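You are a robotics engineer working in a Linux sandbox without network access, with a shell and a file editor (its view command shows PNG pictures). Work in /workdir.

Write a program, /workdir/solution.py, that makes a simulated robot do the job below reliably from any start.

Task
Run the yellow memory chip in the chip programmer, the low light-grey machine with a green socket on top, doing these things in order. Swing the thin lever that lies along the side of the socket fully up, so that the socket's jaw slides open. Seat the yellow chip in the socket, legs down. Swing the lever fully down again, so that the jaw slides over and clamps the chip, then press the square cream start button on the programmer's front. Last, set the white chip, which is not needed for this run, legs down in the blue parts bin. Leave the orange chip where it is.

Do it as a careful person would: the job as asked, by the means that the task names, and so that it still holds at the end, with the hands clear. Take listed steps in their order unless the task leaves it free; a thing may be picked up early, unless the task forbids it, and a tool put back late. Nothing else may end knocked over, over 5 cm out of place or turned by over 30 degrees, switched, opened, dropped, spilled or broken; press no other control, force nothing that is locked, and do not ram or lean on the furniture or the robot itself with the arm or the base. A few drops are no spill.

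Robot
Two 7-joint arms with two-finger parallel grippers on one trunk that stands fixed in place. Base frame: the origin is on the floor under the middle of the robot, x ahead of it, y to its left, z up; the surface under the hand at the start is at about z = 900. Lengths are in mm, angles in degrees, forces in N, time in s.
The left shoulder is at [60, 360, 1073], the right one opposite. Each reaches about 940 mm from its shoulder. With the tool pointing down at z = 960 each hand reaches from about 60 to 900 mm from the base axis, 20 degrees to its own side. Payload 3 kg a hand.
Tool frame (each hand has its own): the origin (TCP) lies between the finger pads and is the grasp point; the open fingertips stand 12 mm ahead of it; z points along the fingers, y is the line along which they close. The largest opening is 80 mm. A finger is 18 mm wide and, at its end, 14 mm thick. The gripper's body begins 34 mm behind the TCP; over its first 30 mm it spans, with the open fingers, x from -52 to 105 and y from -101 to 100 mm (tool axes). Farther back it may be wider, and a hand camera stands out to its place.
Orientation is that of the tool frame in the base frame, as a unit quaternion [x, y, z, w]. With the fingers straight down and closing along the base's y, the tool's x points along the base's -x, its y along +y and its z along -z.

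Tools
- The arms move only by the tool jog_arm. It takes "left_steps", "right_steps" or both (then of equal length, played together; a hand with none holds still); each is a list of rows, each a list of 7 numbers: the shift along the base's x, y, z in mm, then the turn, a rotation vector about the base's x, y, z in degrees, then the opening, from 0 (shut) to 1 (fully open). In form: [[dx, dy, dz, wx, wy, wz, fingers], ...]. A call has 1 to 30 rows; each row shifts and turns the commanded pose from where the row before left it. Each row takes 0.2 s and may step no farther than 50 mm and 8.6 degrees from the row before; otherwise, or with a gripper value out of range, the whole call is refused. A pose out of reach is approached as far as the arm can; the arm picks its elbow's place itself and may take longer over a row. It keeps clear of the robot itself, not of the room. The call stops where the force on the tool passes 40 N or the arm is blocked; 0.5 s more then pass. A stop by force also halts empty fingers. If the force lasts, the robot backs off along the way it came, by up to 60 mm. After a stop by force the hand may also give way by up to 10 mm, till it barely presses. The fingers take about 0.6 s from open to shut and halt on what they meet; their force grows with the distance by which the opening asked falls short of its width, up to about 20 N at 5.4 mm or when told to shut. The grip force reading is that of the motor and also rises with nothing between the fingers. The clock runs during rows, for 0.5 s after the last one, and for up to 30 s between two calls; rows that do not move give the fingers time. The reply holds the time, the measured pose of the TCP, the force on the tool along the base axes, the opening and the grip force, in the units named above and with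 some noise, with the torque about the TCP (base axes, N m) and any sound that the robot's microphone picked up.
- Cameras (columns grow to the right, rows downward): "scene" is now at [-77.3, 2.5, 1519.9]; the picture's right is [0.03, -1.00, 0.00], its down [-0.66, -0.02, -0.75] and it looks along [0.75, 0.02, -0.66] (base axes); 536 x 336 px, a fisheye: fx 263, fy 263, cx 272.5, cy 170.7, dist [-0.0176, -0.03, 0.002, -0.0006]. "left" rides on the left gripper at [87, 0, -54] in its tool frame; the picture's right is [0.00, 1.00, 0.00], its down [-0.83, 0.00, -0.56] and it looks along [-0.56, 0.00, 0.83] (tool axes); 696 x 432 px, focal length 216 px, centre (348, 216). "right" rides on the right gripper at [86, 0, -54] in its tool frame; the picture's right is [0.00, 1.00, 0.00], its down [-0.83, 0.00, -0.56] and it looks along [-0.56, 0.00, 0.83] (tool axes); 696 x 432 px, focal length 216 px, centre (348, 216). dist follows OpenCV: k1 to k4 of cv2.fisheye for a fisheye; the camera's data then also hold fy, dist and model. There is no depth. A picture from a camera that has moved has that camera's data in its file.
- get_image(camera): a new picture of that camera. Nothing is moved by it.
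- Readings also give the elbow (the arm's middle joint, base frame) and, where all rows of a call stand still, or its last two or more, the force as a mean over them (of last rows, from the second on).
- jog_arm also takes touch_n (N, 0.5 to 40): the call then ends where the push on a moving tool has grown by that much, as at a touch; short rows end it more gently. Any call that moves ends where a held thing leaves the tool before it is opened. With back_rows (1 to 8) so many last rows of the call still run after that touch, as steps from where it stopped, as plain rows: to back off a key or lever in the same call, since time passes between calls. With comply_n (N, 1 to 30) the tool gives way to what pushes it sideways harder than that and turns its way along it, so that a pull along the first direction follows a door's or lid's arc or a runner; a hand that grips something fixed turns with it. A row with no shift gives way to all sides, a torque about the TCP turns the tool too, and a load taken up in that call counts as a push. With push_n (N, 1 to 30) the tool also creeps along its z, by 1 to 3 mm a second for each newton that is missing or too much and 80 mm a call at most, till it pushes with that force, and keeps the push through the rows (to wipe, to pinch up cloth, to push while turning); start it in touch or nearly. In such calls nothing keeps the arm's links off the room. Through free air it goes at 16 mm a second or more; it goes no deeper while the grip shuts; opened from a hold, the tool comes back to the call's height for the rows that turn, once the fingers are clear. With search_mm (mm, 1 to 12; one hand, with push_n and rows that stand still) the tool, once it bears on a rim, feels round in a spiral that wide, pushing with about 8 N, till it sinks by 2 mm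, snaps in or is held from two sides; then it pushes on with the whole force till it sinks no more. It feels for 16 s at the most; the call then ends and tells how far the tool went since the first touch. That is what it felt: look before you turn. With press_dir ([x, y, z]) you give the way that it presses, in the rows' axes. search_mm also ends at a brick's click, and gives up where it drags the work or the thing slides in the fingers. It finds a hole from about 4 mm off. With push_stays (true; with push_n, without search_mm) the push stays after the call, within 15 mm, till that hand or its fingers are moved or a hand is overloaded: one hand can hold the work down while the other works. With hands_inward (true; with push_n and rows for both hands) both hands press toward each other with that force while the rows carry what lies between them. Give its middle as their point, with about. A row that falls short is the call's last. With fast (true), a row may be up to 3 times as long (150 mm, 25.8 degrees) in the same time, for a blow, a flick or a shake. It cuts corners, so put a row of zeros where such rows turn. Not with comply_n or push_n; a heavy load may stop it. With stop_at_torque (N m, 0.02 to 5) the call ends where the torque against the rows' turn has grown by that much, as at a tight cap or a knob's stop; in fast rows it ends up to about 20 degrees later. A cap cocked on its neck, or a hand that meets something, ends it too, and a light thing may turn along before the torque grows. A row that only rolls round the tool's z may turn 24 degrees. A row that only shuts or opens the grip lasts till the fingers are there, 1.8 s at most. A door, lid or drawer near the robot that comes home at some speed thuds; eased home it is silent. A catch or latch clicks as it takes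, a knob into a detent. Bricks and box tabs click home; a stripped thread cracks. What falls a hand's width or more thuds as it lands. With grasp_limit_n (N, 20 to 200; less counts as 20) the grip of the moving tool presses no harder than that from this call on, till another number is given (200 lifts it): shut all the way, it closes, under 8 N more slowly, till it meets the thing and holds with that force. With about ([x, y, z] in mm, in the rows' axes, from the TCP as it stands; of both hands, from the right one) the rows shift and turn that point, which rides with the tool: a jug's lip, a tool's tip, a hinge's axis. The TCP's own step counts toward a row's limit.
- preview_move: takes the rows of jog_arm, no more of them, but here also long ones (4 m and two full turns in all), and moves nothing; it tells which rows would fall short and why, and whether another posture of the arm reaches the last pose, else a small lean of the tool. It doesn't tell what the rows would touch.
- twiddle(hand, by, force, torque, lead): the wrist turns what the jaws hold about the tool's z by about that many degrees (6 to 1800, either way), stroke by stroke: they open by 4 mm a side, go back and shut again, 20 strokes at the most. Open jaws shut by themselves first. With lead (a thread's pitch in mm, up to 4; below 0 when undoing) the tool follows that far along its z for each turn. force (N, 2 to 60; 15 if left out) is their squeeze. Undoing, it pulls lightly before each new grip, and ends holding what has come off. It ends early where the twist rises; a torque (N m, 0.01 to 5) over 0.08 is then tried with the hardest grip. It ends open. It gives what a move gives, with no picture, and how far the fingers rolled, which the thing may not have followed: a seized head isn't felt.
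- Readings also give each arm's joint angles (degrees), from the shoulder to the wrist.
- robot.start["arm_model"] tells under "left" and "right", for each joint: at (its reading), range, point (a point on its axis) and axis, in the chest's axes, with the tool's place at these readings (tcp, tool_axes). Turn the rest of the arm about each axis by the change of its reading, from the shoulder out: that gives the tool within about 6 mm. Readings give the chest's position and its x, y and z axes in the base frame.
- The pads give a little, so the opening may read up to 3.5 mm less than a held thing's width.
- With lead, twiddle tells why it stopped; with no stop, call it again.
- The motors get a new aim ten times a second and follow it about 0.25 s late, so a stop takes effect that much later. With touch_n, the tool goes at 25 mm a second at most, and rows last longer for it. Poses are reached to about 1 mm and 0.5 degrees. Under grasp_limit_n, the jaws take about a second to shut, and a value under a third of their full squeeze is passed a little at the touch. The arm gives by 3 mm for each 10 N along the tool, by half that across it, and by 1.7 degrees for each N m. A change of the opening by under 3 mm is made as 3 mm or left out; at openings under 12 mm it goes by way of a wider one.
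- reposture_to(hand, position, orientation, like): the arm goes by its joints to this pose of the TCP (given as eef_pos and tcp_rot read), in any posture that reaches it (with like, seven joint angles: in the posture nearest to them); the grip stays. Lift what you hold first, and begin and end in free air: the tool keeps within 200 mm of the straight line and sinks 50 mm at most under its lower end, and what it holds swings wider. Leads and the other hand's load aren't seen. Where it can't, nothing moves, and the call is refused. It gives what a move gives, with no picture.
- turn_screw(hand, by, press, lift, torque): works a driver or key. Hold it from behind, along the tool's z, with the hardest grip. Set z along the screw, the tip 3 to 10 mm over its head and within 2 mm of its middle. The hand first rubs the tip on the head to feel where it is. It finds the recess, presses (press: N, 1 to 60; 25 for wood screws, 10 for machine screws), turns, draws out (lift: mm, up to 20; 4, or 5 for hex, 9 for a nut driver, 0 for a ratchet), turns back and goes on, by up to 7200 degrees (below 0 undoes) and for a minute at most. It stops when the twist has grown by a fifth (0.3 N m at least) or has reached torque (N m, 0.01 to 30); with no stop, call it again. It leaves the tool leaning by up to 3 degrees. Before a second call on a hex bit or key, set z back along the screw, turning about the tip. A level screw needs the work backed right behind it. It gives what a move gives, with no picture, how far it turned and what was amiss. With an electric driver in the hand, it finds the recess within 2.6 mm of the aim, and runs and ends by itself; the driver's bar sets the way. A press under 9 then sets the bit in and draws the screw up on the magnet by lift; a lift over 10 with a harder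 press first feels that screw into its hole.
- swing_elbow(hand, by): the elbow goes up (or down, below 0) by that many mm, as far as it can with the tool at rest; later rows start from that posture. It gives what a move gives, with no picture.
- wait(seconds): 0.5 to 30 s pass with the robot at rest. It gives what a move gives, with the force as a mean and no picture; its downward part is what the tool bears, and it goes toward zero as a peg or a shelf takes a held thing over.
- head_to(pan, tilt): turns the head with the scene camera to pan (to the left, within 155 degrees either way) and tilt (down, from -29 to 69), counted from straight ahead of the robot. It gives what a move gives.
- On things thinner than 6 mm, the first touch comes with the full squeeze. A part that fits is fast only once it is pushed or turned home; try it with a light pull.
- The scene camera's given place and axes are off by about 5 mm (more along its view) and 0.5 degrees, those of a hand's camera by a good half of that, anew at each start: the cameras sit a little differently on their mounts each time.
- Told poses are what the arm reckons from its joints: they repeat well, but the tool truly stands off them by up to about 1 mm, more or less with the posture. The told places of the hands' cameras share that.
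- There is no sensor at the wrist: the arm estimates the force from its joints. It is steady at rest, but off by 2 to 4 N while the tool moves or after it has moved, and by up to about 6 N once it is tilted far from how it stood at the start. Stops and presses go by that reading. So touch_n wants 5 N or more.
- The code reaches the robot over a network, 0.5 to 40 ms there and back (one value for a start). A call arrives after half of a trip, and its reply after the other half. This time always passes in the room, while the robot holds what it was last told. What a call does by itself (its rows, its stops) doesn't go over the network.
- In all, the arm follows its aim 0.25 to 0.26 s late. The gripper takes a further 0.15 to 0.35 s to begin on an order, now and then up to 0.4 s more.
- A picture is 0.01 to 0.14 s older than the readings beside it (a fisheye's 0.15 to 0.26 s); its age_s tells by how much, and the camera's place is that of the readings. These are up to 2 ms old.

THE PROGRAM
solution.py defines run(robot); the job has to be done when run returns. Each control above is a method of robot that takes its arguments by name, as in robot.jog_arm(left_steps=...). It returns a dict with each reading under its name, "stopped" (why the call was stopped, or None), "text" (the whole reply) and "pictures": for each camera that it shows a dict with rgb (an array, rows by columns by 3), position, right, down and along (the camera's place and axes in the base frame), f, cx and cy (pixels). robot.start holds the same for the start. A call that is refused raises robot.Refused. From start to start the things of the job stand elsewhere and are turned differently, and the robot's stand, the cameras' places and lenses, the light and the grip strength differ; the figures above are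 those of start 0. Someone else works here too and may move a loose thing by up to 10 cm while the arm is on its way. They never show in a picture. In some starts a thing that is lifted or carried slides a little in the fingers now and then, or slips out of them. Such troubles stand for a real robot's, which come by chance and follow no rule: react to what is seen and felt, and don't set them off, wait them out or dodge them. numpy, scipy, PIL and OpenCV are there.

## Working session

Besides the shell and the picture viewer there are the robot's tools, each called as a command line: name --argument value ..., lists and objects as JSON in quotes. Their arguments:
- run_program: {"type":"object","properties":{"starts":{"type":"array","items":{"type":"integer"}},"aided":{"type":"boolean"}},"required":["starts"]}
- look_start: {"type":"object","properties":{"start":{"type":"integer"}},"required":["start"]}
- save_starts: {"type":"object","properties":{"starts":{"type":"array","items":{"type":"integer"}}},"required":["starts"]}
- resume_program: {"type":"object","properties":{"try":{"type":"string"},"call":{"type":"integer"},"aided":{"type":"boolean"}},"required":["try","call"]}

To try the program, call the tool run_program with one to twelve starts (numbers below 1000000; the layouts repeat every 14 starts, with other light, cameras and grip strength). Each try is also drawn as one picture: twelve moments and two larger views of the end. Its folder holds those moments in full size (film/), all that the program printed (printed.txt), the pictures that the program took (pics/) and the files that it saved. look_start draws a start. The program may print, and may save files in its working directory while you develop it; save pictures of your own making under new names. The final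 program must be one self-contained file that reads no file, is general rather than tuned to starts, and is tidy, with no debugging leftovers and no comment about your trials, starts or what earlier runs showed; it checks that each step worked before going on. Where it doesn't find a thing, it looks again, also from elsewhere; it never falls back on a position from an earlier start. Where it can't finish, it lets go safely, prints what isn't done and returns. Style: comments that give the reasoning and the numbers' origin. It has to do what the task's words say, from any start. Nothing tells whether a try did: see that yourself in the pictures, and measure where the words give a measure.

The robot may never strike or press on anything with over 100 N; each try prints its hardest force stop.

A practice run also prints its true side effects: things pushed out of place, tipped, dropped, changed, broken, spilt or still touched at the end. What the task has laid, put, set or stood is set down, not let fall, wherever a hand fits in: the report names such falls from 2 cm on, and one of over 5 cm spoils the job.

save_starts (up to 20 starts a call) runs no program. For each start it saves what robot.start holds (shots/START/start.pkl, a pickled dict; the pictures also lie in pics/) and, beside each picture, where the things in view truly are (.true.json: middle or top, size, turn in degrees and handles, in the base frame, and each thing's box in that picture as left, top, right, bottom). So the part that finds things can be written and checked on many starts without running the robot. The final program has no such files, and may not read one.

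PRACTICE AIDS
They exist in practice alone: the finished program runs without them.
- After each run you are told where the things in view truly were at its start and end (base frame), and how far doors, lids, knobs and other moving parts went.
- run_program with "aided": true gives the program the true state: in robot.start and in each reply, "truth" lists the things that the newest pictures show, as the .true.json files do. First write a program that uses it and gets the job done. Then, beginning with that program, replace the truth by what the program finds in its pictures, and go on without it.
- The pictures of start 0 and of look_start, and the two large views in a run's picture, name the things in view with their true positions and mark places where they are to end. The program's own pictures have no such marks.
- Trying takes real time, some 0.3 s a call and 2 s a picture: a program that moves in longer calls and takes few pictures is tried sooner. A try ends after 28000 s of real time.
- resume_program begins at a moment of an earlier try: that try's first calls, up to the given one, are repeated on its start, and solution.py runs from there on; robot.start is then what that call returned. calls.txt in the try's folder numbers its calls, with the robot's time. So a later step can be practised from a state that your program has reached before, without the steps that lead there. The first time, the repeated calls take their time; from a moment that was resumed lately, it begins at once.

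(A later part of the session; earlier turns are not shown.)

View /workdir/runs/030_start47847/film.png

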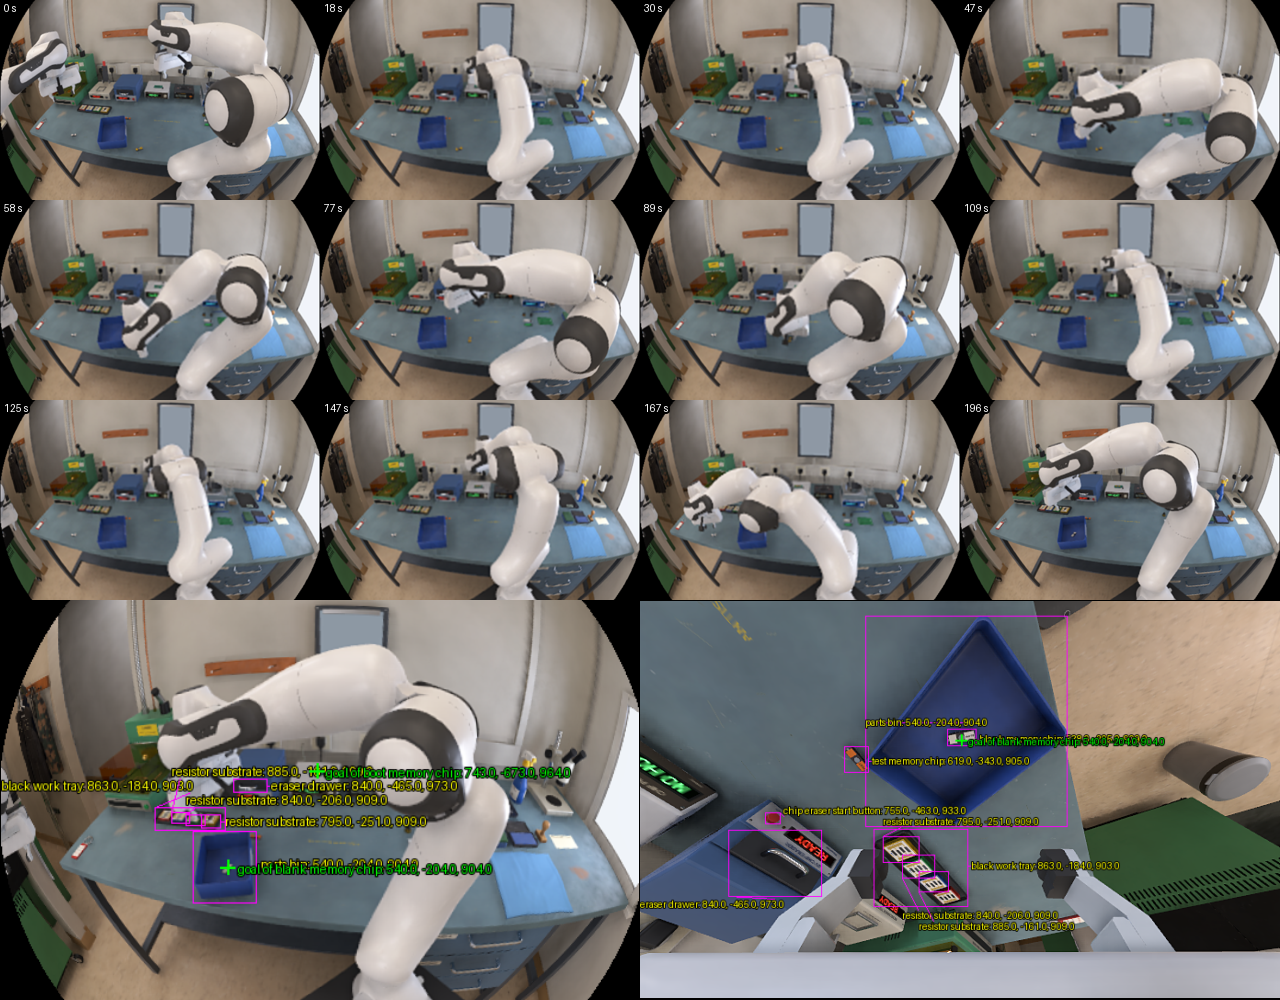

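```bash
cd /workdir && cmp solution.py runs/030_start47847/solution.py && echo "identical to the file that ran"; grep -nE "^(import|from) " solution.py; echo ---; grep -niE "open\(|imwrite|imread|pickle|truth|debug|dbg|trial|earlier run|start [0-9]|TODO" solution.py; echo ---; grep -n "print(" solution.py; echo ---; sed -n 1,70p solution.py
```

```text
identical to the file that ran
4:from above, and its edges are then fitted in a close picture. Units: mm, degrees, N.
6:from collections import namedtuple
7:from itertools import product
9:import cv2
10:import numpy as np
11:from scipy.ndimage import map_coordinates
12:from scipy.optimize import least_squares
13:from scipy.spatial import ConvexHull
14:from scipy.spatial.transform import Rotation
---
---
1080:                print("The yellow chip slipped out of the fingers.")
1126:                print("The white chip stays where it fell in the bin: the hand does not fit there.")
1135:                print("The white chip slipped out of the fingers.")
1174:            print("Stopped:", repr(trouble))
1176:        print("Not done:", "; ".join(job.to_do))
---
"""Runs the yellow memory chip in the chip programmer and puts the white one in the bin.

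Every place comes from the hand camera: a template finds a thing roughly in a view
from above, and its edges are then fitted in a close picture. Units: mm, degrees, N.
"""
from collections import namedtuple
from itertools import product

import cv2
import numpy as np
from scipy.ndimage import map_coordinates
from scipy.optimize import least_squares
from scipy.spatial import ConvexHull
from scipy.spatial.transform import Rotation

TABLE = 900.0                   # the bench top, as the task gives it
UP = np.array([0.0, 0.0, 1.0])

# The sizes below are those of the parts themselves, measured in pictures of them.
# Chip frame: origin in the middle of its top, x toward the notch.
CHIP = np.array([37.0, 15.0, 9.3])
LABELS = ((-18.1, -4.4), (6.9, 17.1))   # two coloured labels; the short one is at the notch
LABEL_HALF_WIDTH = 6.1
# Socket frame: origin in the middle of the pocket at the height of its rim, x to the
# back, y to the left. The pocket is 20 x 38.6, the chip lies along y.
RIM = TABLE + 69.0
SOCKET_HALF = (17.9, 27.3)
POCKET_HALF = (10.2, 19.3)
POCKET_DEPTH = 4.7
PIVOT = np.array([0.0, -41.3, 1.0])     # the lever's axis runs along y
KNOB_ARM, KNOB_RADIUS = 32.6, 5.2
LEVER_DOWN = 85.0                       # from upright toward the front
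BUTTON = np.array([-77.0, -64.2, -36.0])  # middle of its face; it travels 3 mm
# Bin frame: origin in the middle of the rim, x along its length.
BIN_HALF = np.array([98.8, 74.1])
BIN_RIM, BIN_FLOOR = TABLE + 60.0, TABLE + 4.0


# ---------------------------------------------------------------- geometry

def turn(vector):
    """The rotation matrix of a rotation vector in degrees."""
    return Rotation.from_rotvec(np.array(vector, float), degrees=True).as_matrix()


def turn_vector(matrix):
    return Rotation.from_matrix(matrix).as_rotvec(degrees=True)


def wrap(angle):
    return (angle + 180.0) % 360.0 - 180.0


def bearing(vector):
    return np.degrees(np.arctan2(vector[1], vector[0]))


def box(xs, ys, zs):
    return np.array([[x, y, z] for x in xs for y in ys for z in zs], float)


class Pose:
    """A place and three axes (the columns of R)."""

    def __init__(self, p, R=np.eye(3)):
        self.p, self.R = np.array(p, float), R

    def __matmul__(self, other):
        return Pose(self.at(other.p), self.R @ other.R)
```

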